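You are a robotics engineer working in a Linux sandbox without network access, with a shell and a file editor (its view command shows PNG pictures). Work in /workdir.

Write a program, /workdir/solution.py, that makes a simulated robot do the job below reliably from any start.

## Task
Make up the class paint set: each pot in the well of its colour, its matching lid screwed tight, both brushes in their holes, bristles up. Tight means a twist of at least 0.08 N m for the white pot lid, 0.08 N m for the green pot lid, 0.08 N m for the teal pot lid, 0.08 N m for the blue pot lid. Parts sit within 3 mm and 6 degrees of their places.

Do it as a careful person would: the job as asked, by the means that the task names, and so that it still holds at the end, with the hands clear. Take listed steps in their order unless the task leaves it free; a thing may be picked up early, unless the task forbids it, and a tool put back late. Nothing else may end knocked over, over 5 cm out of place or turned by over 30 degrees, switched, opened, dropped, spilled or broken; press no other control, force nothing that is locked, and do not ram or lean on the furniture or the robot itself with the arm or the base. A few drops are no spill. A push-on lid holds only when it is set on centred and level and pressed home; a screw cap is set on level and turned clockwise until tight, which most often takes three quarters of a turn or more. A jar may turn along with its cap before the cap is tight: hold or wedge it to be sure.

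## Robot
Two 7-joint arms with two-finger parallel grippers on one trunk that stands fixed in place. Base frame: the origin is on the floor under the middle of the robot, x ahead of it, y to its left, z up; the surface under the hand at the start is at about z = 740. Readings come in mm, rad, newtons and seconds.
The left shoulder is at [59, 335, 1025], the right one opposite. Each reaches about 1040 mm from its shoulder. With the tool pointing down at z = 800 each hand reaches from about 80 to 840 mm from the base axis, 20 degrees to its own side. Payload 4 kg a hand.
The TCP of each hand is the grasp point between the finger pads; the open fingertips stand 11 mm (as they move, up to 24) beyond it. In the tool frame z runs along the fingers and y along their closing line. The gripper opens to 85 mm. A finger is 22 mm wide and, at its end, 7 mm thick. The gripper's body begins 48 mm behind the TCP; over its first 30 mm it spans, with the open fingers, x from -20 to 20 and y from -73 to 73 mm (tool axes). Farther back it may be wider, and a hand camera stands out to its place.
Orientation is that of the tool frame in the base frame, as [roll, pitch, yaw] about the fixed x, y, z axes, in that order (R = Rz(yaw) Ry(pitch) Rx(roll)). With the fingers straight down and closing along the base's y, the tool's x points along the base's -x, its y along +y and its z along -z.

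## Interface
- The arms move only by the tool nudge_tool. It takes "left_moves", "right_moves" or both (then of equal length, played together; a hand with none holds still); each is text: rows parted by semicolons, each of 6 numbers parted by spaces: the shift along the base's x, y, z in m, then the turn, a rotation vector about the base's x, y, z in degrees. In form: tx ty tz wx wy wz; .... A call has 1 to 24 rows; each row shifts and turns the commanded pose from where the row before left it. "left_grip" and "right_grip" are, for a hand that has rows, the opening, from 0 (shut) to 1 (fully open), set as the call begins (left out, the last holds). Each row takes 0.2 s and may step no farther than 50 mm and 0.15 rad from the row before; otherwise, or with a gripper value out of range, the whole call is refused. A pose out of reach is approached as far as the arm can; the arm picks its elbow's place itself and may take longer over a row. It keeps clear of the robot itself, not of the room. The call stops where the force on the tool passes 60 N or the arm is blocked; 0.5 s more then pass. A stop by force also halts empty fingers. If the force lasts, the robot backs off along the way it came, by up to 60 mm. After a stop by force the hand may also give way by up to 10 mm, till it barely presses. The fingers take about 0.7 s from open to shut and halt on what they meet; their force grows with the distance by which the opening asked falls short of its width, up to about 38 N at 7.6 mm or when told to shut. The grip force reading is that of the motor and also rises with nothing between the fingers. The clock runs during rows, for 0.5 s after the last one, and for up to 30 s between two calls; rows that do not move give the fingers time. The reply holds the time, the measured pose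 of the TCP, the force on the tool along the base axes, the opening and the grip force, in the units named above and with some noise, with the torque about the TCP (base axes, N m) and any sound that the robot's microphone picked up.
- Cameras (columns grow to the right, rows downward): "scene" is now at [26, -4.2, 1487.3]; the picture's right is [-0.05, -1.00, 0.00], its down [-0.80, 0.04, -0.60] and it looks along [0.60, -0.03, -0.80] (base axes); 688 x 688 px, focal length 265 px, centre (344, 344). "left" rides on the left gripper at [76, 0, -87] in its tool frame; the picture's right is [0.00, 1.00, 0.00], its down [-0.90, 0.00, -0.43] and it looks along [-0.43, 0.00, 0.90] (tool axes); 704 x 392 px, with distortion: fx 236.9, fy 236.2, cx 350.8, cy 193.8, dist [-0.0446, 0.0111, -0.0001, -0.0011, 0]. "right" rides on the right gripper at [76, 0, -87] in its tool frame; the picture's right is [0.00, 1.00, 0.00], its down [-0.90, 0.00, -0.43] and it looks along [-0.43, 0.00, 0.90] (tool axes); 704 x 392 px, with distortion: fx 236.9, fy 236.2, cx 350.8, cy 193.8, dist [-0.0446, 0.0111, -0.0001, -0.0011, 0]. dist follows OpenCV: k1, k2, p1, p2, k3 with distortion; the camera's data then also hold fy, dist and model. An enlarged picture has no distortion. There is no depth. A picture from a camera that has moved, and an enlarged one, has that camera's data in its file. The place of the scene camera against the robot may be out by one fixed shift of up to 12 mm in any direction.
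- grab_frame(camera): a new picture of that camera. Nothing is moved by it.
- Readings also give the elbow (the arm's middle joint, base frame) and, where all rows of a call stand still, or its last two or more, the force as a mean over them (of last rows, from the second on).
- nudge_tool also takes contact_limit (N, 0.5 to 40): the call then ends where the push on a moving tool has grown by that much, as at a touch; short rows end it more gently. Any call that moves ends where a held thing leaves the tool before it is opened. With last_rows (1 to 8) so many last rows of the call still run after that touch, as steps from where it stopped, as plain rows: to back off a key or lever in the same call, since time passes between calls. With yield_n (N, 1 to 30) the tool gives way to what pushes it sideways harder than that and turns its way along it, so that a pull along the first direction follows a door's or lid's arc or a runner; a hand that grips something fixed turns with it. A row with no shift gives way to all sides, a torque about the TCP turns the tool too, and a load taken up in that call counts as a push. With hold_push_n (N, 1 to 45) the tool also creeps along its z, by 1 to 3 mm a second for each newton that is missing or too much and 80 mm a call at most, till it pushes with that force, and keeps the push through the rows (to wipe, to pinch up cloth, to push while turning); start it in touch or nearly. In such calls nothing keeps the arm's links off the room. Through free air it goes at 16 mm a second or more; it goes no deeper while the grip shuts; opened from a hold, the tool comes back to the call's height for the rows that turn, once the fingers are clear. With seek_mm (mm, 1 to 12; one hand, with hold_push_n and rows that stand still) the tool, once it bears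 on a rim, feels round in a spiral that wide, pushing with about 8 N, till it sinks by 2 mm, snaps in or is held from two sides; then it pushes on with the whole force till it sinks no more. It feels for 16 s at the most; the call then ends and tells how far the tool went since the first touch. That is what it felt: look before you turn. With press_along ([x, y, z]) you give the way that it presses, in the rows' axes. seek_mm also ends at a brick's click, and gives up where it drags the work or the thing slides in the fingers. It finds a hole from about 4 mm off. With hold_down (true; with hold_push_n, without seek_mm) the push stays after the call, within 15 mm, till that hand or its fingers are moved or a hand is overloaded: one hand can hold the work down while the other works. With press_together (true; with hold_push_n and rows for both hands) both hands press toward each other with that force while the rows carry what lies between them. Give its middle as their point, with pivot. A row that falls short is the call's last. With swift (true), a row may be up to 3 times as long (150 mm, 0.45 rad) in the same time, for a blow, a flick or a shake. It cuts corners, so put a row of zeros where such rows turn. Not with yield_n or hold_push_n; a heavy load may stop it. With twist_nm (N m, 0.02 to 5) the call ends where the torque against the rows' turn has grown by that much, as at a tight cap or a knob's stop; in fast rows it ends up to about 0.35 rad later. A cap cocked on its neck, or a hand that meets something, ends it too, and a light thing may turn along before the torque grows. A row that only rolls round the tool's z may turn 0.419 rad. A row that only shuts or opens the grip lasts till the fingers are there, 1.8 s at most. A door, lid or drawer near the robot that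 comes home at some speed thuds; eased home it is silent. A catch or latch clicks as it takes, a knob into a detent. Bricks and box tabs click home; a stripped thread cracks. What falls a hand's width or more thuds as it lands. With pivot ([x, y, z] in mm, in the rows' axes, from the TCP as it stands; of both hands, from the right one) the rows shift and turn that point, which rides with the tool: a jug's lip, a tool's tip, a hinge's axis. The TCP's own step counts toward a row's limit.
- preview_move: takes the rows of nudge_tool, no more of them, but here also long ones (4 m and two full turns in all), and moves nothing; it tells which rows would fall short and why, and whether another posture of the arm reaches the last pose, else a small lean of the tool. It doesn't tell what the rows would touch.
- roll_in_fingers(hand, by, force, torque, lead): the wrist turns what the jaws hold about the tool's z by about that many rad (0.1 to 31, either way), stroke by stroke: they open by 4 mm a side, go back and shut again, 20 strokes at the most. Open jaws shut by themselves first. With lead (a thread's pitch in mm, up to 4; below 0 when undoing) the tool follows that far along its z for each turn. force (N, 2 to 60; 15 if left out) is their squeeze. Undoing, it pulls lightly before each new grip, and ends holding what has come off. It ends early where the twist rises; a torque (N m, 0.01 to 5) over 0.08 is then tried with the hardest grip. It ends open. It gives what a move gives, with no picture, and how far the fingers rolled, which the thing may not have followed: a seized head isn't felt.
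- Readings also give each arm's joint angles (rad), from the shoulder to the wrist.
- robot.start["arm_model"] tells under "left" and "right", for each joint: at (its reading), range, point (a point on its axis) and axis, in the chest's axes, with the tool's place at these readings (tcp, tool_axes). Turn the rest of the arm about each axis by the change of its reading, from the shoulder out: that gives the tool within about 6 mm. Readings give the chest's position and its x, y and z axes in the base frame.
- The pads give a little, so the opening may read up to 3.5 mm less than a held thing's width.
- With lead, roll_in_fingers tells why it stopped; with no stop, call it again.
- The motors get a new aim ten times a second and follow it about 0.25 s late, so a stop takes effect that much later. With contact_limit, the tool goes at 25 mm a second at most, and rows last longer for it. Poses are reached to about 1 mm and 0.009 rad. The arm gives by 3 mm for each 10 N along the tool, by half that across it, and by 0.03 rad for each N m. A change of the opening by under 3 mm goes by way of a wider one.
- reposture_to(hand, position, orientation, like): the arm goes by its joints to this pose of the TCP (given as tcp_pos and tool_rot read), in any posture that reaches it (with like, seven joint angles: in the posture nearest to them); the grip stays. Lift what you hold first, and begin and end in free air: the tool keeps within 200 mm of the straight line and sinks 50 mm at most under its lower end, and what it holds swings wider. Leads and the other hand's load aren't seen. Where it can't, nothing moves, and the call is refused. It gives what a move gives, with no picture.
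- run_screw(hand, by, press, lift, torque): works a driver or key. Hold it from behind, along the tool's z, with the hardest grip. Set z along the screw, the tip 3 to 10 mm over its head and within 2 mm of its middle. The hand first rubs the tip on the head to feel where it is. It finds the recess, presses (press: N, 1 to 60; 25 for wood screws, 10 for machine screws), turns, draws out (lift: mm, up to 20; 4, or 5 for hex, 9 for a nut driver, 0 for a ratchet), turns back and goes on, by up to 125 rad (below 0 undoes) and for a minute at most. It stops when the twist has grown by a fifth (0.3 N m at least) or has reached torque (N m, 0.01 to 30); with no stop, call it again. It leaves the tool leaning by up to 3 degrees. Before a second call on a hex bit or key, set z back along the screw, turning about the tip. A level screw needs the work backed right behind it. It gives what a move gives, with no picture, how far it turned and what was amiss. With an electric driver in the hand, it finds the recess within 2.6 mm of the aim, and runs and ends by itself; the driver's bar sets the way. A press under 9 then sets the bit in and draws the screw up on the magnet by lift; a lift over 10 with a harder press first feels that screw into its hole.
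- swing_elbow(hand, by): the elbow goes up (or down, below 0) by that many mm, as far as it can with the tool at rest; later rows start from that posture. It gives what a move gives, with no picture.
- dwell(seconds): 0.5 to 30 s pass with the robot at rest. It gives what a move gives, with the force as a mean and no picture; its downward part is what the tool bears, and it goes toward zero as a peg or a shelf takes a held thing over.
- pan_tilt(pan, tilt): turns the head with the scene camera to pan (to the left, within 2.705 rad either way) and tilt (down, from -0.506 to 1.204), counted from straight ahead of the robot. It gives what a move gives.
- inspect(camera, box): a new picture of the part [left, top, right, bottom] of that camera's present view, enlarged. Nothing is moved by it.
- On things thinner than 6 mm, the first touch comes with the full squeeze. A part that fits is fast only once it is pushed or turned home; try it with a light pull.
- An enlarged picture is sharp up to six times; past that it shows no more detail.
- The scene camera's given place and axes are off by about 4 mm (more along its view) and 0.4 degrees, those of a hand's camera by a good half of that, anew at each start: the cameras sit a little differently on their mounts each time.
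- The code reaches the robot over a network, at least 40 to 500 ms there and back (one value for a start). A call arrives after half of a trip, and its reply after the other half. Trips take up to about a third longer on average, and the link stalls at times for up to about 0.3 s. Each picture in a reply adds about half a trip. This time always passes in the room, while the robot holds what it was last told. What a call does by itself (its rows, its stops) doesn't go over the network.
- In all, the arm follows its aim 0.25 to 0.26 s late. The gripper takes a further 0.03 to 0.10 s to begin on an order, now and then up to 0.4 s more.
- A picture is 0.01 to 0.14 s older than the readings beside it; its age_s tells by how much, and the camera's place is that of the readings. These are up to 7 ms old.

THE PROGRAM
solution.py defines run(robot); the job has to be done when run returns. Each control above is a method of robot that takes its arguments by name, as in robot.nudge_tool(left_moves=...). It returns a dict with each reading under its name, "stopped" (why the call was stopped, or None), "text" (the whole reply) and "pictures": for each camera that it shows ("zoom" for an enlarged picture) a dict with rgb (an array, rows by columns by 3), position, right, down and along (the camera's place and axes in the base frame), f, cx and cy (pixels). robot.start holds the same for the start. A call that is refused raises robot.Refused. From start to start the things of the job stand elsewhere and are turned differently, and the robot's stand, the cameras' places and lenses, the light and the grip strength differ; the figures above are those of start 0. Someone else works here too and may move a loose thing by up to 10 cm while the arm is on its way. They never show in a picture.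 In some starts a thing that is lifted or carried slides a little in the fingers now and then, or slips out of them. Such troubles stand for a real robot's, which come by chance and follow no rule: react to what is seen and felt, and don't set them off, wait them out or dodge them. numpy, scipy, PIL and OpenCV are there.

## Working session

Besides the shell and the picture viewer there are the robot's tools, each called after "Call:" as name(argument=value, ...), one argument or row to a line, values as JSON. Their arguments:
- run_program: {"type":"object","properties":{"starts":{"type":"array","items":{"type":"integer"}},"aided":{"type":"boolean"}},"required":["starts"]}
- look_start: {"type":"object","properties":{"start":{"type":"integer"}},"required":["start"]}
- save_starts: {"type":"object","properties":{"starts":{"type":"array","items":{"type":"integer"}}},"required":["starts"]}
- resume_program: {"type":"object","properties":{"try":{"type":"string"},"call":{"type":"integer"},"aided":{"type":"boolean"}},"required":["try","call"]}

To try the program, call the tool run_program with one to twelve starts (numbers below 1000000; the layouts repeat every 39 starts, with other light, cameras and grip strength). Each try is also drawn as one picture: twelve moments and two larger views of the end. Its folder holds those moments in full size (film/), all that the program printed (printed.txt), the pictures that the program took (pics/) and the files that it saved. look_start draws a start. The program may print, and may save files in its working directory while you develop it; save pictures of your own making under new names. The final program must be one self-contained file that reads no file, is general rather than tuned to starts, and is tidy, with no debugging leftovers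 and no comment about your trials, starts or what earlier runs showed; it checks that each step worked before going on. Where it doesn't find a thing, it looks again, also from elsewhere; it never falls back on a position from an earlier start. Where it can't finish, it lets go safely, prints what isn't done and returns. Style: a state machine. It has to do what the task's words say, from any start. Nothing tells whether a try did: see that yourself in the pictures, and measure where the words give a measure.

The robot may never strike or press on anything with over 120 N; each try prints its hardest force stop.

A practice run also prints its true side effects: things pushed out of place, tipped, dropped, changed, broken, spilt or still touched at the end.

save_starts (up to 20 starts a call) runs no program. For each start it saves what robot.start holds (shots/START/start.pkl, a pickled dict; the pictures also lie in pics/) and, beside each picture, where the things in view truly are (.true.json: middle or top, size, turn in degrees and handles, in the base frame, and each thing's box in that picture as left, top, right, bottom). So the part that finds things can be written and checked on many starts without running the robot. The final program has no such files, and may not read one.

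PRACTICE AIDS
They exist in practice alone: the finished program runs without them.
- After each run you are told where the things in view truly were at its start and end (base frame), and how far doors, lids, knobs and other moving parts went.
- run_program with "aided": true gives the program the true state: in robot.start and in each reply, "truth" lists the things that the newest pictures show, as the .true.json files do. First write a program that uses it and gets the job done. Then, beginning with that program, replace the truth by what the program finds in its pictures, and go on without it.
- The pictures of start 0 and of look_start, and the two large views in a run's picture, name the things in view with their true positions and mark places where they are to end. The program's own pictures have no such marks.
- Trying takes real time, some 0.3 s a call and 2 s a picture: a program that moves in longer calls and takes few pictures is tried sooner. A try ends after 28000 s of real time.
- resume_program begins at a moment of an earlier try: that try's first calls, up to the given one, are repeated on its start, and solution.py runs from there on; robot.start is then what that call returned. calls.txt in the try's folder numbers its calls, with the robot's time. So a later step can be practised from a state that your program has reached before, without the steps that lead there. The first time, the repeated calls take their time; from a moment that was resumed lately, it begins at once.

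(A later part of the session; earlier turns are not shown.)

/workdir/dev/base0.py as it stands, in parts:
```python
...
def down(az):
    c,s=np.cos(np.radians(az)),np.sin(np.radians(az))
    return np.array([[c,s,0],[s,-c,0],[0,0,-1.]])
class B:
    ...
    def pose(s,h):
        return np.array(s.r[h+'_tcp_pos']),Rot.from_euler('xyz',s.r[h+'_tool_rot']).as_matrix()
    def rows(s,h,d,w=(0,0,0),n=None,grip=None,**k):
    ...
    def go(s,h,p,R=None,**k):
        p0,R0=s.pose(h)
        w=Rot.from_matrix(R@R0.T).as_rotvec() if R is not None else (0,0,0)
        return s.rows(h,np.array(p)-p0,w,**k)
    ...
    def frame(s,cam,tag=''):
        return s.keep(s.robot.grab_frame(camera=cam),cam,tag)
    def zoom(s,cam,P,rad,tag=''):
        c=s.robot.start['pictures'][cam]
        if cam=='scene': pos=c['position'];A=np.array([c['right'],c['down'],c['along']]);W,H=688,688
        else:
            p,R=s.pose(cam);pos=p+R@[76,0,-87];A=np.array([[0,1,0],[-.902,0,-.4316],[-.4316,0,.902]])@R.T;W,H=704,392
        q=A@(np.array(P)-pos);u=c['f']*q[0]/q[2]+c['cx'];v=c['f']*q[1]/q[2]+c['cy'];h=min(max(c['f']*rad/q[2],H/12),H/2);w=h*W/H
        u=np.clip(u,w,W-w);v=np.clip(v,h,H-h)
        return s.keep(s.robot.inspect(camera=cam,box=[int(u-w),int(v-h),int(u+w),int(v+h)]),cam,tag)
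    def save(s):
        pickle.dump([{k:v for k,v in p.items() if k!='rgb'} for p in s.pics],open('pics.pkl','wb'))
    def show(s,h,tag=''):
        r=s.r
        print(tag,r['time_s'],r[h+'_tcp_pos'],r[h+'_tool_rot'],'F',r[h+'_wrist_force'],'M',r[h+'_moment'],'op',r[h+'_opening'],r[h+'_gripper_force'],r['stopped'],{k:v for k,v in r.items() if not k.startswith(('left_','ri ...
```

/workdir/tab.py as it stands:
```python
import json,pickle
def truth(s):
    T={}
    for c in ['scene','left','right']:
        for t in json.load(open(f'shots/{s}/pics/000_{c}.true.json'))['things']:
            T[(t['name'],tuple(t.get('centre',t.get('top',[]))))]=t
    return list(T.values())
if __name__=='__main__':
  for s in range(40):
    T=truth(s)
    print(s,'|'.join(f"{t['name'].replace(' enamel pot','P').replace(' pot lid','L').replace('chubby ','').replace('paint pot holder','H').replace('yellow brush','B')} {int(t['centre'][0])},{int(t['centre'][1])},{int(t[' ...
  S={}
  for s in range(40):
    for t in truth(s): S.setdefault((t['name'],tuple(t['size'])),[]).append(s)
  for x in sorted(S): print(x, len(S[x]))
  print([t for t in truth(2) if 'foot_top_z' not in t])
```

View /workdir/v/m.png

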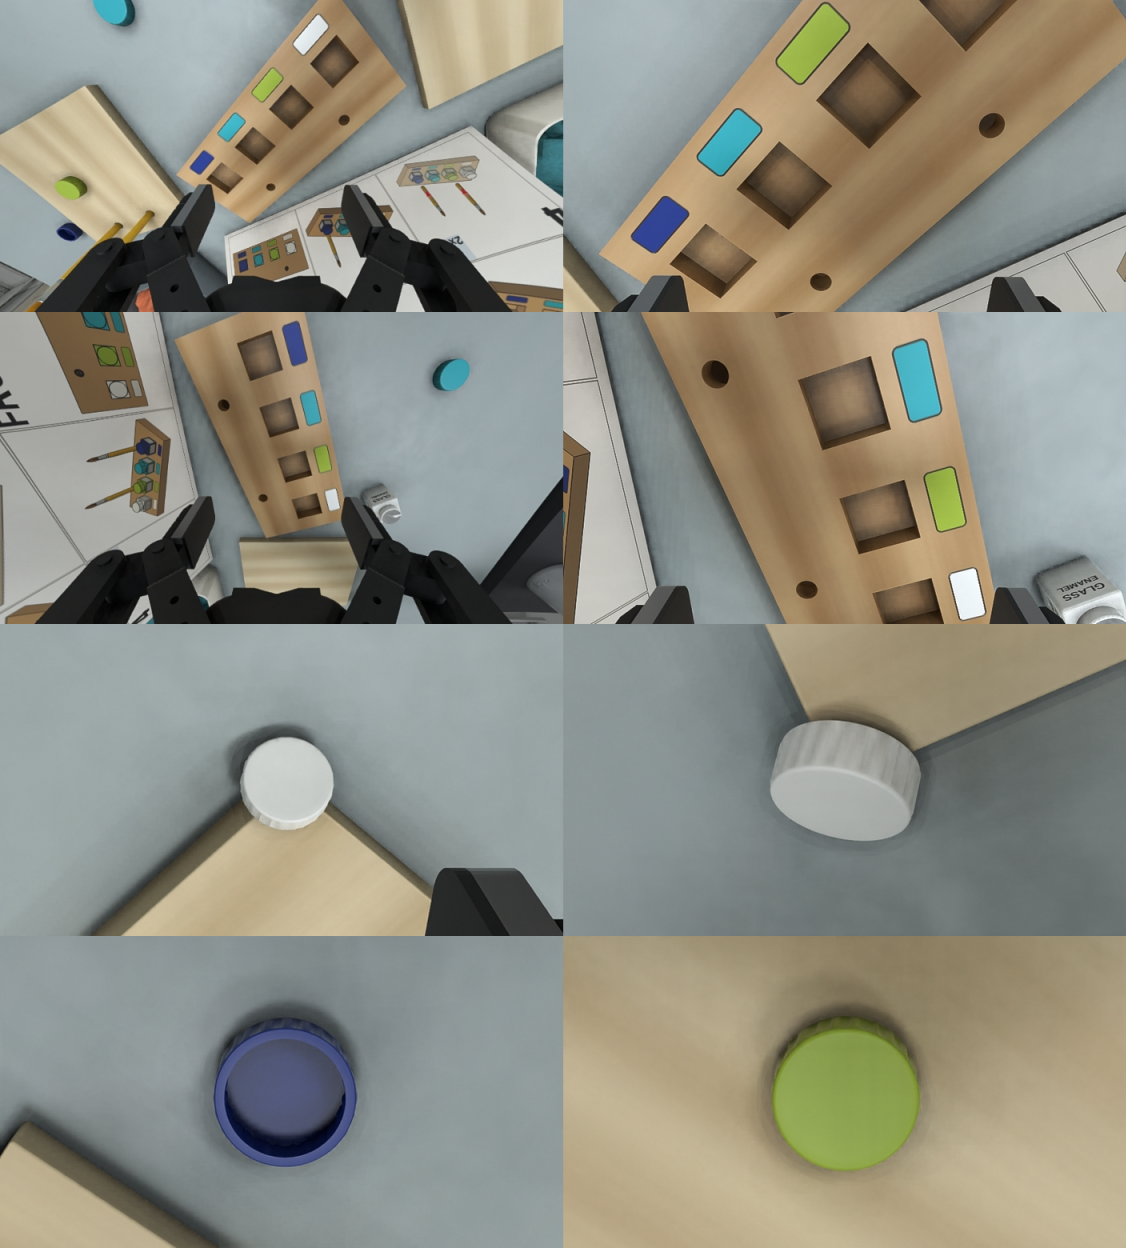

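View /workdir/v/m2.png

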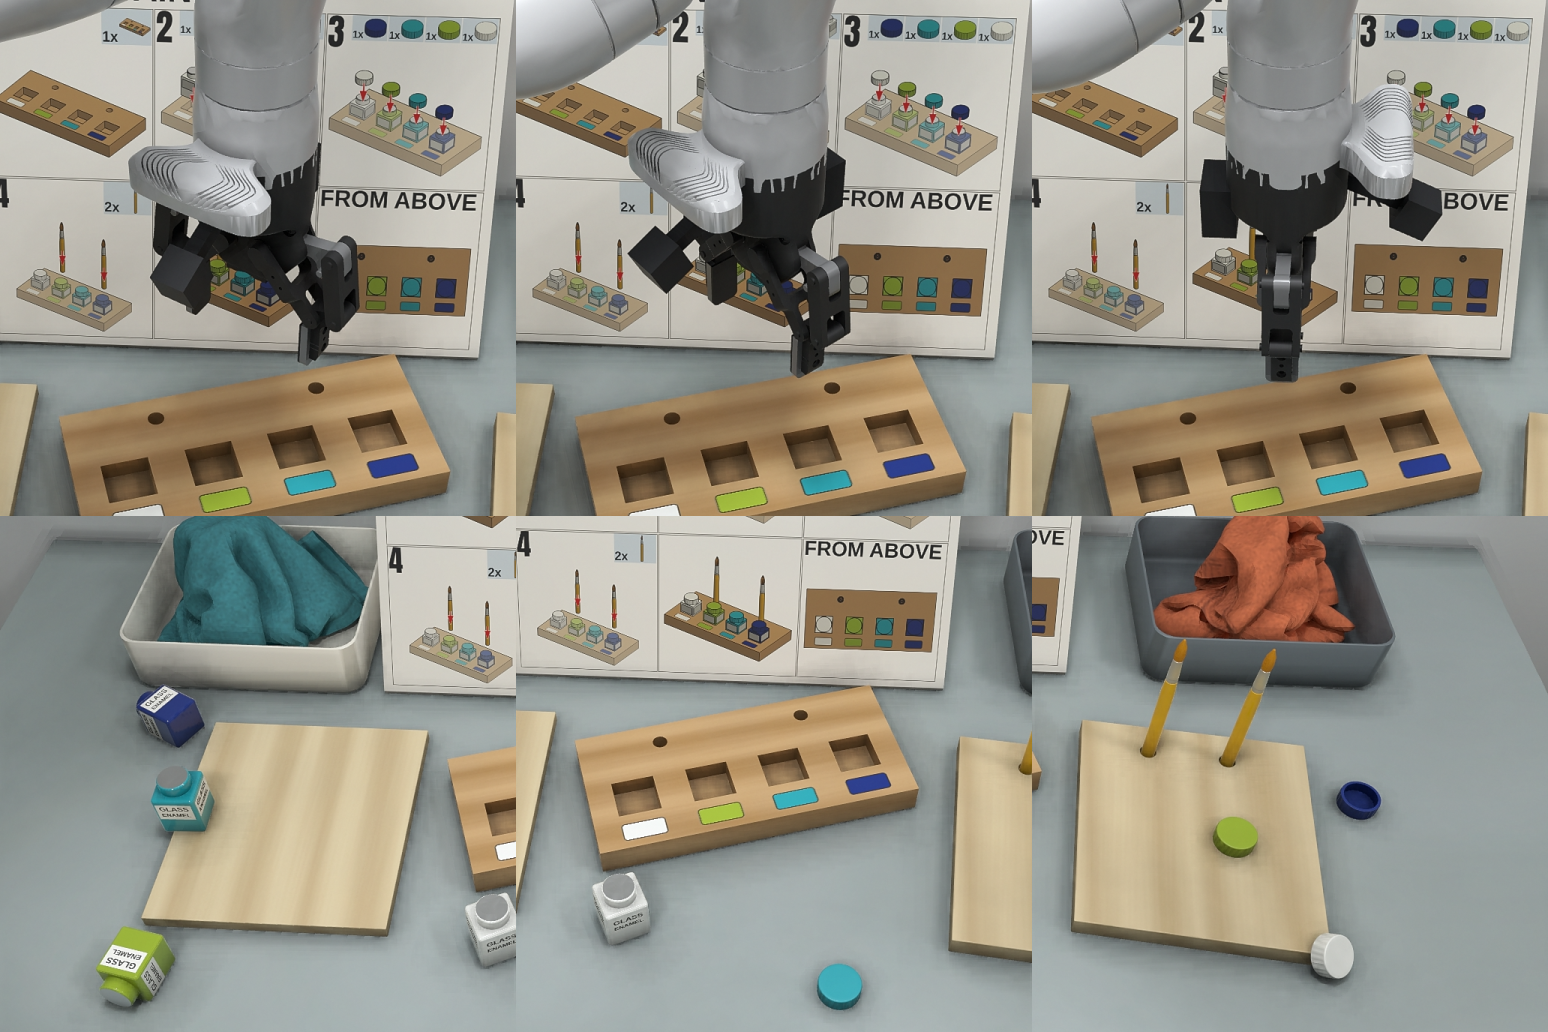

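```bash
cd /workdir; cat > dev/ld.py <<'E'
import pickle,glob,cv2,numpy as np
def load(run):
    P=pickle.load(open(f'{run}/pics.pkl','rb'))
    f=[x for x in sorted(glob.glob(f'{run}/pics/*.png'),key=lambda x:int(x.split('/')[-1].split('_')[0])) if '/000_' not in x]
    assert len(f)==len(P),(len(f),len(P))
    for p,x in zip(P,f): p['rgb']=cv2.imread(x)[...,::-1].copy(); p['file']=x
    return P
def proj(p,X):
    Q=X-p['position'];z=Q@p['along']
    return np.stack([Q@p['right']/z*p['f']+p['cx'],Q@p['down']/z*p['f']+p['cy']],-1)
E
python3 - <<'E'
import sys;sys.path.insert(0,'dev')
from ld import *
P=load('runs/005_start23')
a=np.radians(-72);ex=np.array([np.cos(a),np.sin(a),0]);ey=np.array([-np.sin(a),np.cos(a),0])
ims=[]
for p in [P[1],P[7],P[-2]]:
    U,V=np.meshgrid(np.arange(-150,150,.25),np.arange(75,-75,-.25))
    X=np.array([649,25,768])+U[...,None]*ex+V[...,None]*ey
    uv=proj(p,X).astype('f4')
    im=cv2.remap(p['rgb'],uv[...,0],uv[...,1],cv2.INTER_CUBIC)
    for u in range(-150,150,10):
        for v in range(-70,80,10): cv2.circle(im,((u+150)*4,(75-v)*4),1 if u%50 or v%50 else 3,(255,0,0),-1)
    ims.append(im)
cv2.imwrite('v/m.png',np.vstack(ims[1:])[...,::-1])
E
```

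```text
(no output)
```

View /workdir/v/m.png

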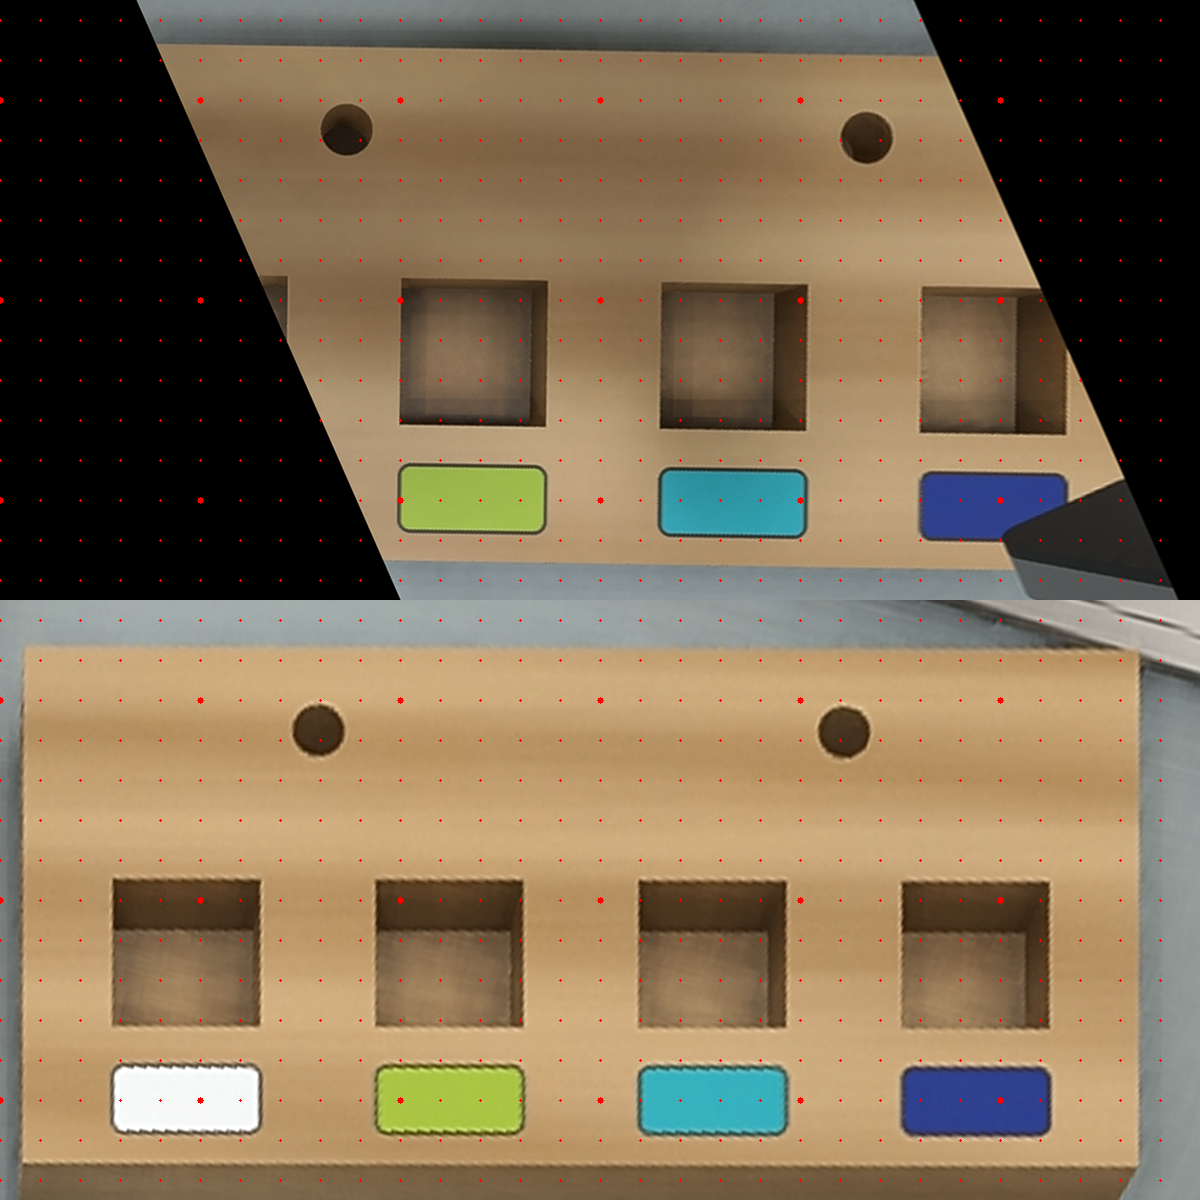

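```bash
cd /workdir; cat dev/base0.py > solution.py; cat >> solution.py <<'E'
def run(robot):
    t0=time.time()
    b=B(robot)
    T={t['name']:t for t in b.truth}
    def tr(n,cam='scene'):
        p=b.zoom(cam,b.pose(h)[0]-[0,0,30],50)
        print('   truth',[(t['name'],t['centre'],t['yaw'],t['tilt'],{k:v for k,v in t.items() if k not in('name','centre','yaw','tilt','size','box')}) for t in p['truth'] if any(x in t['name'] for x in n)])
    b.go('right',[400,-520,1050],down(-150))
    h='left'
    b.go(h,[469,42,900],down(-76))
    for d in [(10,0,0),(0,10,0),(0,0,10),(-10,0,0),(0,-10,0),(0,0,10),(0,0,10),(0,0,3),(0,0,3)]:
        b.rows(h,d); b.rows(h,-np.array(d)); print(d,b.r[h+'_tcp_pos'],b.r[h+'_tool_rot'],b.r[h+'_joint angles'])
    # tips 22 above the pot's foot
    b.go(h,[469,42,785.5],down(-76),grip=55); b.show(h,'down')
    b.rows(h,[0,0,0],grip=0); b.show(h,'shut')
    tr(['white enamel'],h)
    b.go(h,[469,42,850],down(-76)); b.show(h,'up')
    tr(['white enamel'],h)
    b.go(h,[586,19,820],down(-90)); b.show(h,'over')
    b.go(h,[586,19,818],down(-90)); b.show(h,'over')
    tr(['white enamel'],h); b.frame(h)
    b.rows(h,[0,0,-24],n=12,contact_limit=4); b.show(h,'guard')
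    tr(['white enamel','holder'])
    b.rows(h,[0,0,0],n=4,hold_push_n=10,seek_mm=4); b.show(h,'seek')
    tr(['white enamel','holder'])
    b.rows(h,[0,0,0],grip=50); b.show(h,'open')
    b.rows(h,[0,0,80]); tr(['white enamel','holder'],h)
    b.go(h,[400,500,1000])
    h='right'
    b.go(h,[443,-200,1000],down(-70))
    b.go(h,[443,-19,900],down(-90))
    b.go(h,[443,-19,767],down(-90),grip=50); b.show(h,'down')
    b.rows(h,[0,0,0],grip=0); b.show(h,'shut')
    b.go(h,[443,-19,860]); tr(['white pot'],h)
    b.go(h,[586,19,840],down(-90)); b.go(h,[586,19,836],down(-90)); b.show(h,'over'); tr(['white'],h)
    b.rows(h,[0,0,-20],n=12,contact_limit=4); b.show(h,'guard'); tr(['white'],h)
    b.rows(h,[0,0,0],n=4,hold_push_n=6,seek_mm=3); b.show(h,'seek'); tr(['white'],h)
    b.r=robot.roll_in_fingers(hand=h,by=12,force=20,torque=0.12,lead=3); b.show(h,'roll'); print(b.r['text']); tr(['white','holder'],h)
    b.rows(h,[0,0,80]); tr(['white','holder'],h)
    b.go(h,[586,19,1000],grip=40)
    b.go(h,[657,-340,1000],down(-90));b.zoom(h,[657,-340,850],60)
    b.go(h,[657,-340,1000],down(-10));b.go(h,[657,-340,1000],down(70));
    b.go(h,[657,-340,860],down(70)); b.show(h,'down')
    b.rows(h,[0,0,0],grip=0); b.show(h,'shut')
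    b.rows(h,[0,0,90]); b.show(h,'up'); tr(['brush'],h)
    b.go(h,[642,-146,950],down(70));b.go(h,[642,-146,887],down(70)); b.show(h,'over'); tr(['brush'],h); b.zoom(h,[642,-146,768],20)
    b.rows(h,[0,0,-35],n=12,contact_limit=3); b.show(h,'guard'); tr(['brush'])
    b.rows(h,[0,0,0],n=4,hold_push_n=6,seek_mm=4); b.show(h,'seek'); tr(['brush'],h)
    b.rows(h,[0,0,0],grip=40); b.show(h,'open')
    b.rows(h,[0,0,90]); tr(['brush'],h)
    b.save(); print(time.time()-t0)
E
```

```text
(no output)
```

Call:
run_program(
  starts=[0],
  aided=true,
)

```text
start 0: the program ran to its end; ended at 179 s after 74 calls; force stops 0; side effects: none; picture: runs/006_start0/film.png
truly, at the start (base frame, mm): paint pot holder middle [598.0, -80.0, 754.0], turned -90.0 degrees; white enamel pot middle [469.0, 42.0, 766.0], turned -166.0 degrees; green enamel pot middle [716.0, 173.0, 778.0], turned -135.0 degrees; teal enamel pot middle [711.0, 32.0, 766.0], turned -26.0 degrees; blue enamel pot middle [564.0, 347.0, 766.0], turned 41.0 degrees; chubby yellow brush middle [658.0, -410.0, 821.0], turned -89.0 degrees; chubby yellow brush middle [657.0, -340.0, 821.0], turned -89.0 degrees; white pot lid middle [443.0, -19.0, 746.0], turned -129.0 degrees; green pot lid middle [495.0, -118.0, 746.0], turned -20.0 degrees; teal pot lid middle [466.0, -262.0, 746.0], turned -172.0 degrees; blue pot lid middle [713.0, -104.0, 746.0], turned -133.0 degrees; pot board middle [627.0, 184.0, 746.0], turned -92.0 degrees; lid board middle [577.0, -382.0, 749.0], turned -89.0 degrees
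truly, at the end (base frame, mm): paint pot holder middle [591.0, -76.0, 754.0], turned -89.0 degrees; white enamel pot middle [577.0, 23.0, 778.0], turned -180.0 degrees; green enamel pot middle [716.0, 173.0, 778.0], turned -135.0 degrees; teal enamel pot middle [711.0, 32.0, 766.0], turned -26.0 degrees; blue enamel pot middle [564.0, 347.0, 766.0], turned 41.0 degrees; chubby yellow brush middle [658.0, -410.0, 821.0], turned -89.0 degrees; chubby yellow brush middle [644.0, -148.0, 843.0], turned -95.0 degrees; white pot lid middle [460.0, -18.0, 746.0], turned -100.0 degrees; green pot lid middle [495.0, -118.0, 746.0], turned -20.0 degrees; teal pot lid middle [466.0, -262.0, 746.0], turned -172.0 degrees; blue pot lid middle [713.0, -104.0, 746.0], turned -133.0 degrees; leaflet middle [858.0, -105.0, 873.0], turned -90.0 degrees; lid board middle [577.0, -382.0, 749.0], turned -89.0 degrees; pot board middle [627.0, 184.0, 746.0], turned -92.0 degrees; orange t-shirt middle [867.0, -459.0, 781.0], its own corners (two of the hem, then the upper outer ends) [[849.0, -490.0, 745.0], [855.0, -431.0, 746.0], [838.0, -363.0, 745.0], [902.0, -522.0, 745.0]], the middle of its top edge [860.0, -425.0, 802.0], 16% lying open; grey shirt basket middle [863.0, -450.0, 770.0], turned -90.0 degrees
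0, 0, {'foot_top_z': [740.0, 768.0]}), ('white enamel pot', [577.0, 23.0, 778.0], -180.0, 0, {'foot_top_z': [752.0, 804.0]}), ('white pot lid', [460.0, -18.0, 746.0], -100.0, 0, {'foot_top_z': [740.0, 753.0]})]
   truth [('paint pot holder', [591.0, -76.0, 754.0], -89.0, 0, {'foot_top_z': [740.0, 768.0]}), ('white enamel pot', [577.0, 23.0, 778.0], -180.0, 0, {'foot_top_z': [752.0, 804.0]}), ('white pot lid', [460.0, -18.0, 746.0], -100.0, 0, {'foot_top_z': [740.0, 753.0]})]
down 150.6 [655.9, -337.6, 861.5] [-3.136, 0.003, 1.23] F [0.6, -0.1, -0.7] M [0.01, 0.02, 0.03] op 39.7 0.0 None {}
shut 151.8 [655.8, -337.9, 861.4] [-3.136, 0.003, 1.23] F [-0.5, 0.2, 1.3] M [0.02, 0.0, -0.02] op 11.5 38.0 None {}
up 153.0 [655.4, -340.0, 950.9] [-3.136, 0.003, 1.23] F [0.2, -1.0, 0.5] M [0.07, 0.04, 0.03] op 11.5 37.5 None {}
   truth [('chubby yellow brush', [658.0, -410.0, 821.0], -89.0, 0, {'foot_top_z': [746.0, 896.0]}), ('chubby yellow brush', [655.0, -342.0, 911.0], -90.0, 1, {'foot_top_z': [835.0, 986.0]})]
over 155.9 [643.3, -145.7, 887.4] [3.141, -0.007, 1.224] F [0.2, -0.4, -0.1] M [-0.04, 0.01, -0.02] op 11.5 37.8 None {}
   truth [('chubby yellow brush', [658.0, -410.0, 821.0], -89.0, 0, {'foot_top_z': [746.0, 896.0]}), ('chubby yellow brush', [643.0, -148.0, 847.0], -90.0, 2, {'foot_top_z': [772.0, 922.0]})]
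guard 157.6 [643.0, -146.5, 883.6] [-3.141, -0.005, 1.223] F [0.4, 0.1, 0.7] M [-0.06, -0.02, 0.02] op 11.5 38.0 stopped in row 4 (right hand): the force on the tool changed by as much as was asked; the commanded pose now lies on the row's line, as far along as the tool got {}
   truth [('chubby yellow brush', [658.0, -410.0, 821.0], -89.0, 0, {'foot_top_z': [746.0, 896.0]}), ('chubby yellow brush', [643.0, -148.0, 843.0], -90.0, 2, {'foot_top_z': [768.0, 918.0]})]
seek 175.1 [642.9, -145.7, 884.3] [3.138, -0.003, 1.204] F [0.6, -0.7, 6.5] M [-0.05, 0.0, 0.01] op 11.1 37.2 None {'the right tool went since the first touch': [0.0, 1.5, 1.0]}
   truth [('chubby yellow brush', [658.0, -410.0, 821.0], -89.0, 0, {'foot_top_z': [746.0, 896.0]}), ('chubby yellow brush', [642.0, -147.0, 843.0], -95.0, 1, {'foot_top_z': [768.0, 918.0]})]
open 176.9 [642.7, -145.9, 884.3] [-3.14, -0.003, 1.206] F [-0.4, 0.0, -1.0] M [0.01, 0.0, 0.03] op 40.3 0.0 None {}
   truth [('chubby yellow brush', [658.0, -410.0, 821.0], -89.0, 0, {'foot_top_z': [746.0, 896.0]}), ('chubby yellow brush', [644.0, -148.0, 843.0], -95.0, 0, {'foot_top_z': [768.0, 918.0]})]
126.122713804245
```

```bash
cd /workdir; cat $(ls -d runs/* | tail -1)/printed.txt | grep -v '^left_\|^right_\|^chest\|^head' | cut -c1-480
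```

```text
(10, 0, 0) [468.3, 42.9, 900.3] [3.14, 0.003, -1.33] [0.401, 0.618, -0.339, 1.529, 0.225, 1.038, 0.534]
(0, 10, 0) [469.0, 41.7, 900.9] [3.138, 0.003, -1.33] [0.405, 0.62, -0.339, 1.522, 0.225, 1.044, 0.531]
(0, 0, 10) [468.5, 41.9, 900.8] [3.138, 0.003, -1.33] [0.403, 0.62, -0.339, 1.524, 0.223, 1.044, 0.532]
(-10, 0, 0) [468.1, 43.0, 900.4] [3.138, 0.003, -1.33] [0.401, 0.618, -0.339, 1.527, 0.223, 1.04, 0.534]
(0, -10, 0) [468.5, 42.0, 900.3] [3.138, 0.002, -1.33] [0.403, 0.618, -0.339, 1.525, 0.223, 1.04, 0.532]
(0, 0, 10) [468.3, 42.5, 899.4] [3.138, 0.005, -1.33] [0.403, 0.62, -0.339, 1.525, 0.225, 1.04, 0.532]
(0, 0, 10) [468.5, 42.8, 899.4] [3.138, 0.003, -1.33] [0.401, 0.62, -0.339, 1.527, 0.225, 1.04, 0.532]
(0, 0, 3) [468.3, 41.8, 900.7] [3.138, 0.003, -1.33] [0.403, 0.618, -0.339, 1.525, 0.225, 1.042, 0.532]
(0, 0, 3) [468.6, 43.2, 900.0] [3.138, 0.003, -1.33] [0.401, 0.618, -0.339, 1.527, 0.225, 1.04, 0.534]
down 22.6 [470.0, 40.9, 785.4] [-3.136, 0.0, -1.323] F [0.3, -1.3, -0.5] M [0.03, -0.08, 0.02] op 54.9 0.1 None {}
shut 24.3 [470.0, 41.2, 785.8] [-3.134, 0.0, -1.323] F [0.1, 0.6, -0.5] M [0.01, 0.0, 0.0] op 35.9 37.3 None {}
   truth [('white enamel pot', [470.0, 42.0, 766.0], -166.0, 0, {'foot_top_z': [740.0, 792.0]})]
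up 25.6 [469.1, 43.2, 848.1] [3.136, -0.004, -1.323] F [0.3, 0.9, -0.9] M [0.02, 0.05, 0.0] op 35.9 37.5 None {}
   truth [('white enamel pot', [469.0, 44.0, 829.0], -166.0, 1, {'foot_top_z': [802.0, 855.0]})]
over 27.0 [584.2, 19.4, 820.5] [3.138, 0.0, -1.573] F [0.5, 0.1, -1.3] M [0.02, 0.03, 0.02] op 35.9 37.8 None {}
over 27.8 [585.8, 18.5, 818.1] [-3.134, 0.0, -1.573] F [-0.2, 0.0, -0.1] M [0.05, -0.02, -0.01] op 35.9 36.9 None {}
   truth [('white enamel pot', [586.0, 20.0, 798.0], 180.0, 0, {'foot_top_z': [772.0, 824.0]})]
guard 31.5 [586.7, 18.1, 798.0] [-3.134, 0.0, -1.573] F [-0.7, -0.4, -0.2] M [0.02, 0.02, 0.0] op 35.9 37.9 stopped in row 12 (left hand): the force on the tool changed by as much as was asked; the commanded pose now lies on the row's line, as far along as the tool got {}
   truth [('paint pot holder', [598.0, -80.0, 754.0], -90.0, 0, {'foot_top_z': [740.0, 768.0]}), ('white enamel pot', [587.0, 19.0, 778.0], 180.0, 0, {'foot_top_z': [752.0, 804.0]})]
seek 44.4 [577.1, 22.3, 797.9] [-3.126, -0.014, -1.574] F [1.4, -8.8, 8.3] M [-0.13, 0.14, 0.17] op 35.9 37.5 None {'the left tool went since the first touch': [-9.3, 4.1, 0.3]}
   truth [('paint pot holder', [591.0, -76.0, 754.0], -89.0, 0, {'foot_top_z': [740.0, 768.0]}), ('white enamel pot', [577.0, 23.0, 778.0], 180.0, 1, {'foot_top_z': [752.0, 805.0]})]
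open 46.0 [577.1, 22.1, 797.9] [-3.127, -0.014, -1.574] F [-0.1, 0.3, -0.4] M [0.05, 0.01, 0.03] op 50.1 0.1 None {}
   truth [('paint pot holder', [591.0, -76.0, 754.0], -89.0, 0, {'foot_top_z': [740.0, 768.0]}), ('white enamel pot', [577.0, 23.0, 778.0], -180.0, 0, {'foot_top_z': [752.0, 804.0]})]
down 55.4 [441.1, -18.7, 766.8] [-3.133, 0.005, -1.567] F [0.1, 1.0, 0.4] M [0.0, 0.01, -0.03] op 50.7 0.0 None {}
shut 56.7 [441.2, -18.7, 768.0] [-3.133, 0.007, -1.569] F [0.1, 0.4, 0.3] M [-0.02, -0.01, 0.01] op 33.9 37.5 None {}
   truth [('white pot lid', [445.0, -19.0, 839.0], -129.0, 0, {'foot_top_z': [832.0, 845.0]})]
over 60.2 [457.8, -15.3, 858.2] [-3.133, 0.007, -1.569] F [0.8, -0.2, -0.9] M [0.0, -0.03, 0.05] op 33.9 38.4 None {'right hand out of reach, approached as far as the arm can': 'row 1 (row 1: joint 6, 7 at its end (1 is at the shoulder); short by 45.0 mm and 0.0 rad)'}
   truth [('white enamel pot', [577.0, 23.0, 778.0], -180.0, 0, {'foot_top_z': [752.0, 804.0]}), ('white pot lid', [458.0, -15.0, 837.0], -129.0, 0, {'foot_top_z': [831.0, 844.0]})]
guard 63.4 [457.1, -13.5, 838.1] [-3.133, 0.007, -1.569] F [0.0, -0.3, 1.0] M [0.0, 0.0, 0.01] op 33.9 37.5 None {}
   truth [('white enamel pot', [577.0, 23.0, 778.0], -180.0, 0, {'foot_top_z': [752.0, 804.0]}), ('white pot lid', [457.0, -14.0, 817.0], -129.0, 0, {'foot_top_z': [811.0, 824.0]})]
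seek 86.3 [458.6, -15.6, 767.8] [-3.129, 0.009, -1.601] F [1.0, 1.1, 4.4] M [0.01, 0.04, 0.01] op 33.9 37.9 None {'right hand out of reach, approached as far as the arm can': 'row 4 (row 4: joint 7 at its end (1 is at the shoulder); short by 0.0 mm and 0.0 rad)', 'the right tool went since the first touch': [0.4, -2.9, 0.0]}
   truth [('white enamel pot', [577.0, 23.0, 778.0], -180.0, 0, {'foot_top_z': [752.0, 804.0]}), ('white pot lid', [459.0, -16.0, 747.0], -131.0, 0, {'foot_top_z': [740.0, 753.0]})]
roll 136.2 [459.1, -17.1, 768.5] [3.135, 0.0, 2.107] F [-0.1, 0.3, -0.4] M [-0.03, 0.01, 0.01] op 50.9 0.0 None {'fingers rolled': 12.008, 'strokes': 5}
time_s: 136.2
fingers rolled: 12.008
strokes: 5
   truth [('paint pot holder', [591.0, -76.0, 754.0], -89.0, 0, {'foot_top_z': [740.0, 768.0]}), ('white enamel pot', [577.0, 23.0, 778.0], -180.0, 0, {'foot_top_z': [752.0, 804.0]}), ('white pot lid', [460.0, -18.0, 746.0], -100.0, 0, {'foot_top_z': [740.0, 753.0]})]
   truth [('paint pot holder', [591.0, -76.0, 754.0], -89.0, 0, {'foot_top_z': [740.0, 768.0]}), ('white enamel pot', [577.0, 23.0, 778.0], -180.0, 0, {'foot_top_z': [752.0, 804.0]}), ('white pot lid', [460.0, -18.0, 746.0], -100.0, 0, {'foot_top_z': [740.0, 753.0]})]
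down 150.6 [655.9, -337.6, 861.5] [-3.136, 0.003, 1.23] F [0.6, -0.1, -0.7] M [0.01, 0.02, 0.03] op 39.7 0.0 None {}
shut 151.8 [655.8, -337.9, 861.4] [-3.136, 0.003, 1.23] F [-0.5, 0.2, 1.3] M [0.02, 0.0, -0.02] op 11.5 38.0 None {}
up 153.0 [655.4, -340.0, 950.9] [-3.136, 0.003, 1.23] F [0.2, -1.0, 0.5] M [0.07, 0.04, 0.03] op 11.5 37.5 None {}
   truth [('chubby yellow brush', [658.0, -410.0, 821.0], -89.0, 0, {'foot_top_z': [746.0, 896.0]}), ('chubby yellow brush', [655.0, -342.0, 911.0], -90.0, 1, {'foot_top_z': [835.0, 986.0]})]
over 155.9 [643.3, -145.7, 887.4] [3.141, -0.007, 1.224] F [0.2, -0.4, -0.1] M [-0.04, 0.01, -0.02] op 11.5 37.8 None {}
   truth [('chubby yellow brush', [658.0, -410.0, 821.0], -89.0, 0, {'foot_top_z': [746.0, 896.0]}), ('chubby yellow brush', [643.0, -148.0, 847.0], -90.0, 2, {'foot_top_z': [772.0, 922.0]})]
guard 157.6 [643.0, -146.5, 883.6] [-3.141, -0.005, 1.223] F [0.4, 0.1, 0.7] M [-0.06, -0.02, 0.02] op 11.5 38.0 stopped in row 4 (right hand): the force on the tool changed by as much as was asked; the commanded pose now lies on the row's line, as far along as the tool got {}
   truth [('chubby yellow brush', [658.0, -410.0, 821.0], -89.0, 0, {'foot_top_z': [746.0, 896.0]}), ('chubby yellow brush', [643.0, -148.0, 843.0], -90.0, 2, {'foot_top_z': [768.0, 918.0]})]
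seek 175.1 [642.9, -145.7, 884.3] [3.138, -0.003, 1.204] F [0.6, -0.7, 6.5] M [-0.05, 0.0, 0.01] op 11.1 37.2 None {'the right tool went since the first touch': [0.0, 1.5, 1.0]}
   truth [('chubby yellow brush', [658.0, -410.0, 821.0], -89.0, 0, {'foot_top_z': [746.0, 896.0]}), ('chubby yellow brush', [642.0, -147.0, 843.0], -95.0, 1, {'foot_top_z': [768.0, 918.0]})]
open 176.9 [642.7, -145.9, 884.3] [-3.14, -0.003, 1.206] F [-0.4, 0.0, -1.0] M [0.01, 0.0, 0.03] op 40.3 0.0 None {}
   truth [('chubby yellow brush', [658.0, -410.0, 821.0], -89.0, 0, {'foot_top_z': [746.0, 896.0]}), ('chubby yellow brush', [644.0, -148.0, 843.0], -95.0, 0, {'foot_top_z': [768.0, 918.0]})]
126.122713804245
```

```bash
cd /workdir; python3 - <<'E'
from tab import *
import numpy as np
for s in range(39):
    H=[t for t in truth(s) if 'holder' in t['name']][0]
    a=np.radians(H['yaw']);R=np.array([[np.cos(a),-np.sin(a)],[np.sin(a),np.cos(a)]])
    W=np.array([[-99,-12],[-33,-12],[33,-12],[99,-12],[-66,44],[66,44]])@R.T+H['centre'][:2]
    L=np.linalg.norm(W-[60,330],axis=1).astype(int);Rr=np.linalg.norm(W-[60,-330],axis=1).astype(int)
    if max(L[:4].max(),Rr.max())>712: print(s,L,Rr,np.minimum(L,Rr)[:4].max())
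E
cat dev/base0.py > solution.py; cat >> solution.py <<'E'
def run(robot):
    t0=time.time()
    b=B(robot)
    def tr(n,cam='scene'):
        p=b.zoom(cam,b.pose(h)[0]-[0,0,30],40)
        print('   truth',[(t['name'],t['centre'],t['yaw'],t['tilt'],[v for k,v in t.items() if k not in('name','centre','yaw','tilt','size','box')]) for t in p['truth'] if any(x in t['name'] for x in n)])
    b.go('right',[400,-520,1050],down(150))
    h='left'
    b.go(h,[469,42,900],down(-76))
    b.go(h,[469,42,785.5],down(-76),grip=55)
    b.rows(h,[0,0,0],grip=0)
    b.go(h,[469,42,850],down(-76))
    b.go(h,[586,19,820],down(-90))
    b.go(h,[586,18.5,818],down(-90)); b.show(h,'over')
    b.rows(h,[0,0,-24],n=12,contact_limit=4); b.show(h,'guard')
    if b.pose(h)[0][2]>805: b.rows(h,[0,0,0],n=4,hold_push_n=6,seek_mm=3); b.show(h,'seek')
    b.rows(h,[0,0,0],grip=50)
    b.rows(h,[0,0,80]); tr(['white enamel','holder'],h)
    b.go(h,[400,500,1000])
    h='right'
    b.go(h,[443,-200,1000],down(30))
    b.go(h,[443,-19,800],down(30),grip=50)
    b.go(h,[443,-19,766],down(30),grip=50); b.show(h,'down')
    b.rows(h,[0,0,0],grip=0); b.show(h,'shut')
    b.go(h,[443,-19,860]); b.show(h,'up'); tr(['white pot'],h)
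    b.go(h,[586,19,840],down(30)); b.go(h,[586,19,836],down(30)); b.show(h,'over'); tr(['white'],h)
    b.rows(h,[0,0,-20],n=12,contact_limit=4); b.show(h,'guard'); tr(['white'],h)
    b.r=robot.roll_in_fingers(hand=h,by=12,force=20,torque=0.12,lead=3); b.show(h,'roll'); tr(['white','holder'],h)
    b.rows(h,[0,0,0],grip=0); b.show(h,'shut')
    for i in range(6):
        b.rows(h,[0,0,0],[0,0,-.01]);b.rows(h,[0,0,0],n=5); b.show(h,'twist')
    tr(['white','holder'],h)
    b.rows(h,[0,0,0],grip=50)
    b.rows(h,[0,0,40]); tr(['white','holder'],h)
    b.save(); print(time.time()-t0)
E
```

```text
0 [611 647 687 731 676 751] [631 597 569 547 662 610] 611
3 [550 572 602 636 613 667] [725 681 641 606 745 671] 606
4 [505 550 599 651 488 592] [542 601 661 722 598 714] 651
6 [606 631 661 696 670 726] [753 715 680 651 779 716] 661
10 [595 618 647 681 659 712] [753 713 677 645 778 710] 647
11 [598 619 646 678 661 711] [762 720 682 649 785 714] 649
15 [541 586 635 686 524 627] [579 640 702 765 632 753] 686
16 [521 587 653 719 559 690] [490 502 522 549 550 586] 549
18 [562 612 664 718 551 661] [562 621 681 743 618 734] 718
19 [662 666 676 692 719 738] [772 720 670 624 781 688] 670
21 [557 588 624 665 622 689] [688 649 615 586 714 651] 615
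22 [566 594 627 666 631 692] [691 650 614 582 715 647] 614
23 [587 631 679 729 651 741] [705 684 669 660 747 719] 669
25 [590 598 613 634 537 570] [578 641 705 769 596 726] 634
27 [649 687 730 775 714 793] [655 627 604 589 691 650] 649
30 [587 601 622 650 648 687] [721 672 626 584 735 648] 622
31 [777 718 661 606 775 665] [743 684 626 570 691 571] 743
32 [571 624 680 737 566 682] [477 529 585 642 538 643] 642
33 [744 682 621 561 734 615] [728 675 624 576 670 563] 728
34 [611 647 687 731 676 751] [631 597 569 547 662 610] 611
35 [516 567 621 676 507 620] [548 604 661 720 608 718] 676
38 [566 594 627 666 631 692] [691 650 614 582 715 647] 614
```

Call:
run_program(
  starts=[0],
  aided=true,
)

```text
start 0: the program ran to its end; ended at 117 s after 43 calls; force stops 0; side effects: none; picture: runs/007_start0/film.png
truly, at the start (base frame, mm): paint pot holder middle [598.0, -80.0, 754.0], turned -90.0 degrees; white enamel pot middle [469.0, 42.0, 766.0], turned -166.0 degrees; green enamel pot middle [716.0, 173.0, 778.0], turned -135.0 degrees; teal enamel pot middle [711.0, 32.0, 766.0], turned -26.0 degrees; blue enamel pot middle [564.0, 347.0, 766.0], turned 41.0 degrees; chubby yellow brush middle [658.0, -410.0, 821.0], turned -89.0 degrees; chubby yellow brush middle [657.0, -340.0, 821.0], turned -89.0 degrees; white pot lid middle [443.0, -19.0, 746.0], turned -129.0 degrees; green pot lid middle [495.0, -118.0, 746.0], turned -20.0 degrees; teal pot lid middle [466.0, -262.0, 746.0], turned -172.0 degrees; blue pot lid middle [713.0, -104.0, 746.0], turned -133.0 degrees; pot board middle [627.0, 184.0, 746.0], turned -92.0 degrees; lid board middle [577.0, -382.0, 749.0], turned -89.0 degrees
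truly, at the end (base frame, mm): paint pot holder middle [597.0, -79.0, 754.0], turned -90.0 degrees; white enamel pot middle [586.0, 20.0, 778.0], turned 178.0 degrees; green enamel pot middle [716.0, 173.0, 778.0], turned -135.0 degrees; teal enamel pot middle [711.0, 32.0, 766.0], turned -26.0 degrees; blue enamel pot middle [564.0, 347.0, 766.0], turned 41.0 degrees; chubby yellow brush middle [658.0, -410.0, 821.0], turned -89.0 degrees; chubby yellow brush middle [657.0, -340.0, 821.0], turned -89.0 degrees; white pot lid middle [586.0, 20.0, 801.0], turned 49.0 degrees; green pot lid middle [495.0, -118.0, 746.0], turned -20.0 degrees; teal pot lid middle [466.0, -262.0, 746.0], turned -172.0 degrees; blue pot lid middle [713.0, -104.0, 746.0], turned -133.0 degrees; pot board middle [627.0, 184.0, 746.0], turned -92.0 degrees; leaflet middle [858.0, -105.0, 873.0], turned -90.0 degrees; cream shirt basket middle [863.0, 290.0, 770.0], turned -90.0 degrees; teal t-shirt middle [869.0, 304.0, 777.0], its own corners (two of the hem, then the upper outer ends) [[804.0, 301.0, 745.0], [859.0, 296.0, 746.0], [905.0, 205.0, 745.0], [816.0, 377.0, 745.0]], the middle of its top edge [936.0, 292.0, 746.0], 18% lying open; lid board middle [577.0, -382.0, 749.0], turned -89.0 degrees
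0, 0.06, -0.02] op 33.4 37.9 None {}
   truth [('white pot lid', [444.0, -18.0, 842.0], -129.0, 0, [[835.0, 848.0]])]
over 40.7 [586.1, 19.4, 836.4] [-3.14, 0.003, 0.522] F [0.4, -0.1, -1.0] M [0.0, 0.02, 0.0] op 33.4 37.7 None {}
   truth [('white enamel pot', [586.0, 20.0, 778.0], 180.0, 0, [[752.0, 804.0]]), ('white pot lid', [587.0, 20.0, 817.0], -129.0, 0, [[811.0, 824.0]])]
guard 43.3 [585.8, 19.5, 824.4] [-3.14, 0.003, 0.522] F [-0.1, -1.5, 0.6] M [0.01, -0.01, 0.01] op 33.4 37.8 stopped in row 9 (right hand): the force on the tool changed by as much as was asked; the commanded pose now lies on the row's line, as far along as the tool got {}
   truth [('white enamel pot', [586.0, 20.0, 778.0], 180.0, 0, [[752.0, 804.0]]), ('white pot lid', [586.0, 20.0, 806.0], -129.0, 0, [[799.0, 812.0]])]
roll 98.2 [585.1, 19.8, 819.9] [3.14, 0.004, 0.465] F [0.6, -0.2, 0.1] M [0.01, 0.02, 0.02] op 50.2 0.0 the twist at the wrist rose to the torque asked for {'fingers rolled': 9.268, 'strokes': 6}
   truth [('paint pot holder', [597.0, -79.0, 754.0], -90.0, 0, [[740.0, 768.0]]), ('white enamel pot', [586.0, 20.0, 778.0], -180.0, 0, [[752.0, 804.0]]), ('white pot lid', [586.0, 20.0, 801.0], 52.0, 0, [[794.0, 807.0]])]
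shut 99.6 [585.1, 19.8, 819.9] [3.14, 0.004, 0.465] F [0.1, 0.3, -0.3] M [0.0, -0.01, 0.0] op 33.8 38.5 None {}
twist 102.1 [585.1, 19.7, 819.9] [3.14, 0.004, 0.456] F [-0.1, 0.7, -0.2] M [0.02, 0.02, -0.01] op 33.8 37.7 None {}
twist 104.6 [585.1, 19.7, 819.9] [3.14, 0.003, 0.447] F [-0.4, -0.5, 0.6] M [0.03, 0.01, 0.03] op 33.8 37.8 None {}
twist 107.0 [585.1, 19.7, 819.9] [3.14, 0.003, 0.438] F [0.9, -0.4, -1.0] M [0.01, -0.04, 0.01] op 33.8 38.0 None {}
twist 109.5 [585.2, 19.5, 820.3] [3.14, 0.003, 0.424] F [0.4, -0.3, -0.3] M [0.01, -0.03, 0.01] op 33.8 37.7 None {}
twist 112.0 [585.2, 19.5, 820.2] [3.138, 0.004, 0.422] F [0.0, -0.9, 0.7] M [0.0, 0.0, 0.21] op 33.8 37.8 None {}
twist 114.4 [585.2, 19.5, 820.2] [3.138, 0.004, 0.419] F [0.4, 0.3, 0.3] M [0.0, 0.01, 0.47] op 33.8 38.0 None {}
   truth [('paint pot holder', [597.0, -79.0, 754.0], -90.0, 0, [[740.0, 768.0]]), ('white enamel pot', [586.0, 20.0, 779.0], 178.0, 0, [[753.0, 805.0]]), ('white pot lid', [586.0, 20.0, 802.0], 49.0, 0, [[795.0, 808.0]])]
   truth [('paint pot holder', [597.0, -79.0, 754.0], -90.0, 0, [[740.0, 768.0]]), ('white enamel pot', [586.0, 20.0, 778.0], 178.0, 0, [[752.0, 804.0]]), ('white pot lid', [586.0, 20.0, 801.0], 49.0, 0, [[794.0, 807.0]])]
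80.42048907279968
```

```bash
cd /workdir; cat $(ls -d runs/* | tail -1)/printed.txt | head -14 | cut -c1-380
```

```text
over 12.7 [586.3, 19.6, 818.2] [-3.138, 0.0, -1.566] F [0.4, 1.0, -1.0] M [0.03, 0.03, 0.03] op 35.8 37.4 None {}
guard 14.8 [587.0, 19.3, 811.7] [-3.14, -0.002, -1.566] F [-1.0, -0.7, 0.3] M [-0.06, 0.04, 0.01] op 35.8 37.9 stopped in row 7 (left hand): the force on the tool changed by as much as was asked; the commanded pose now lies on the row's line, as far along as the tool got {}
seek 22.8 [586.5, 17.5, 796.3] [3.138, 0.0, -1.576] F [0.4, -0.2, -1.1] M [0.01, 0.06, -0.02] op 35.8 37.1 stopped in row 4 (left hand): it sank and bears again, or is held from two sides; the commanded pose is now the measured one {'the left tool went since the first touch': [-1.1, -1.4, -15.2]}
   truth [('paint pot holder', [598.0, -80.0, 754.0], -90.0, 0, [[740.0, 768.0]]), ('white enamel pot', [586.0, 20.0, 778.0], 180.0, 0, [[752.0, 804.0]])]
down 35.4 [442.6, -19.7, 765.6] [-3.139, -0.002, 0.522] F [0.3, -0.2, 1.1] M [-0.01, -0.01, 0.02] op 50.3 0.0 None {}
shut 36.7 [442.3, -19.9, 765.4] [-3.139, -0.003, 0.522] F [0.8, -0.4, 0.7] M [-0.04, -0.03, 0.0] op 33.4 37.2 None {}
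up 37.9 [443.4, -18.6, 860.8] [-3.139, -0.003, 0.522] F [0.6, -0.6, -0.4] M [0.0, 0.06, -0.02] op 33.4 37.9 None {}
   truth [('white pot lid', [444.0, -18.0, 842.0], -129.0, 0, [[835.0, 848.0]])]
over 40.7 [586.1, 19.4, 836.4] [-3.14, 0.003, 0.522] F [0.4, -0.1, -1.0] M [0.0, 0.02, 0.0] op 33.4 37.7 None {}
   truth [('white enamel pot', [586.0, 20.0, 778.0], 180.0, 0, [[752.0, 804.0]]), ('white pot lid', [587.0, 20.0, 817.0], -129.0, 0, [[811.0, 824.0]])]
guard 43.3 [585.8, 19.5, 824.4] [-3.14, 0.003, 0.522] F [-0.1, -1.5, 0.6] M [0.01, -0.01, 0.01] op 33.4 37.8 stopped in row 9 (right hand): the force on the tool changed by as much as was asked; the commanded pose now lies on the row's line, as far along as the tool got {}
   truth [('white enamel pot', [586.0, 20.0, 778.0], 180.0, 0, [[752.0, 804.0]]), ('white pot lid', [586.0, 20.0, 806.0], -129.0, 0, [[799.0, 812.0]])]
roll 98.2 [585.1, 19.8, 819.9] [3.14, 0.004, 0.465] F [0.6, -0.2, 0.1] M [0.01, 0.02, 0.02] op 50.2 0.0 the twist at the wrist rose to the torque asked for {'fingers rolled': 9.268, 'strokes': 6}
   truth [('paint pot holder', [597.0, -79.0, 754.0], -90.0, 0, [[740.0, 768.0]]), ('white enamel pot', [586.0, 20.0, 778.0], -180.0, 0, [[752.0, 804.0]]), ('white pot lid', [586.0, 20.0, 801.0], 52.0, 0, [[794.0, 807.0]])]
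```

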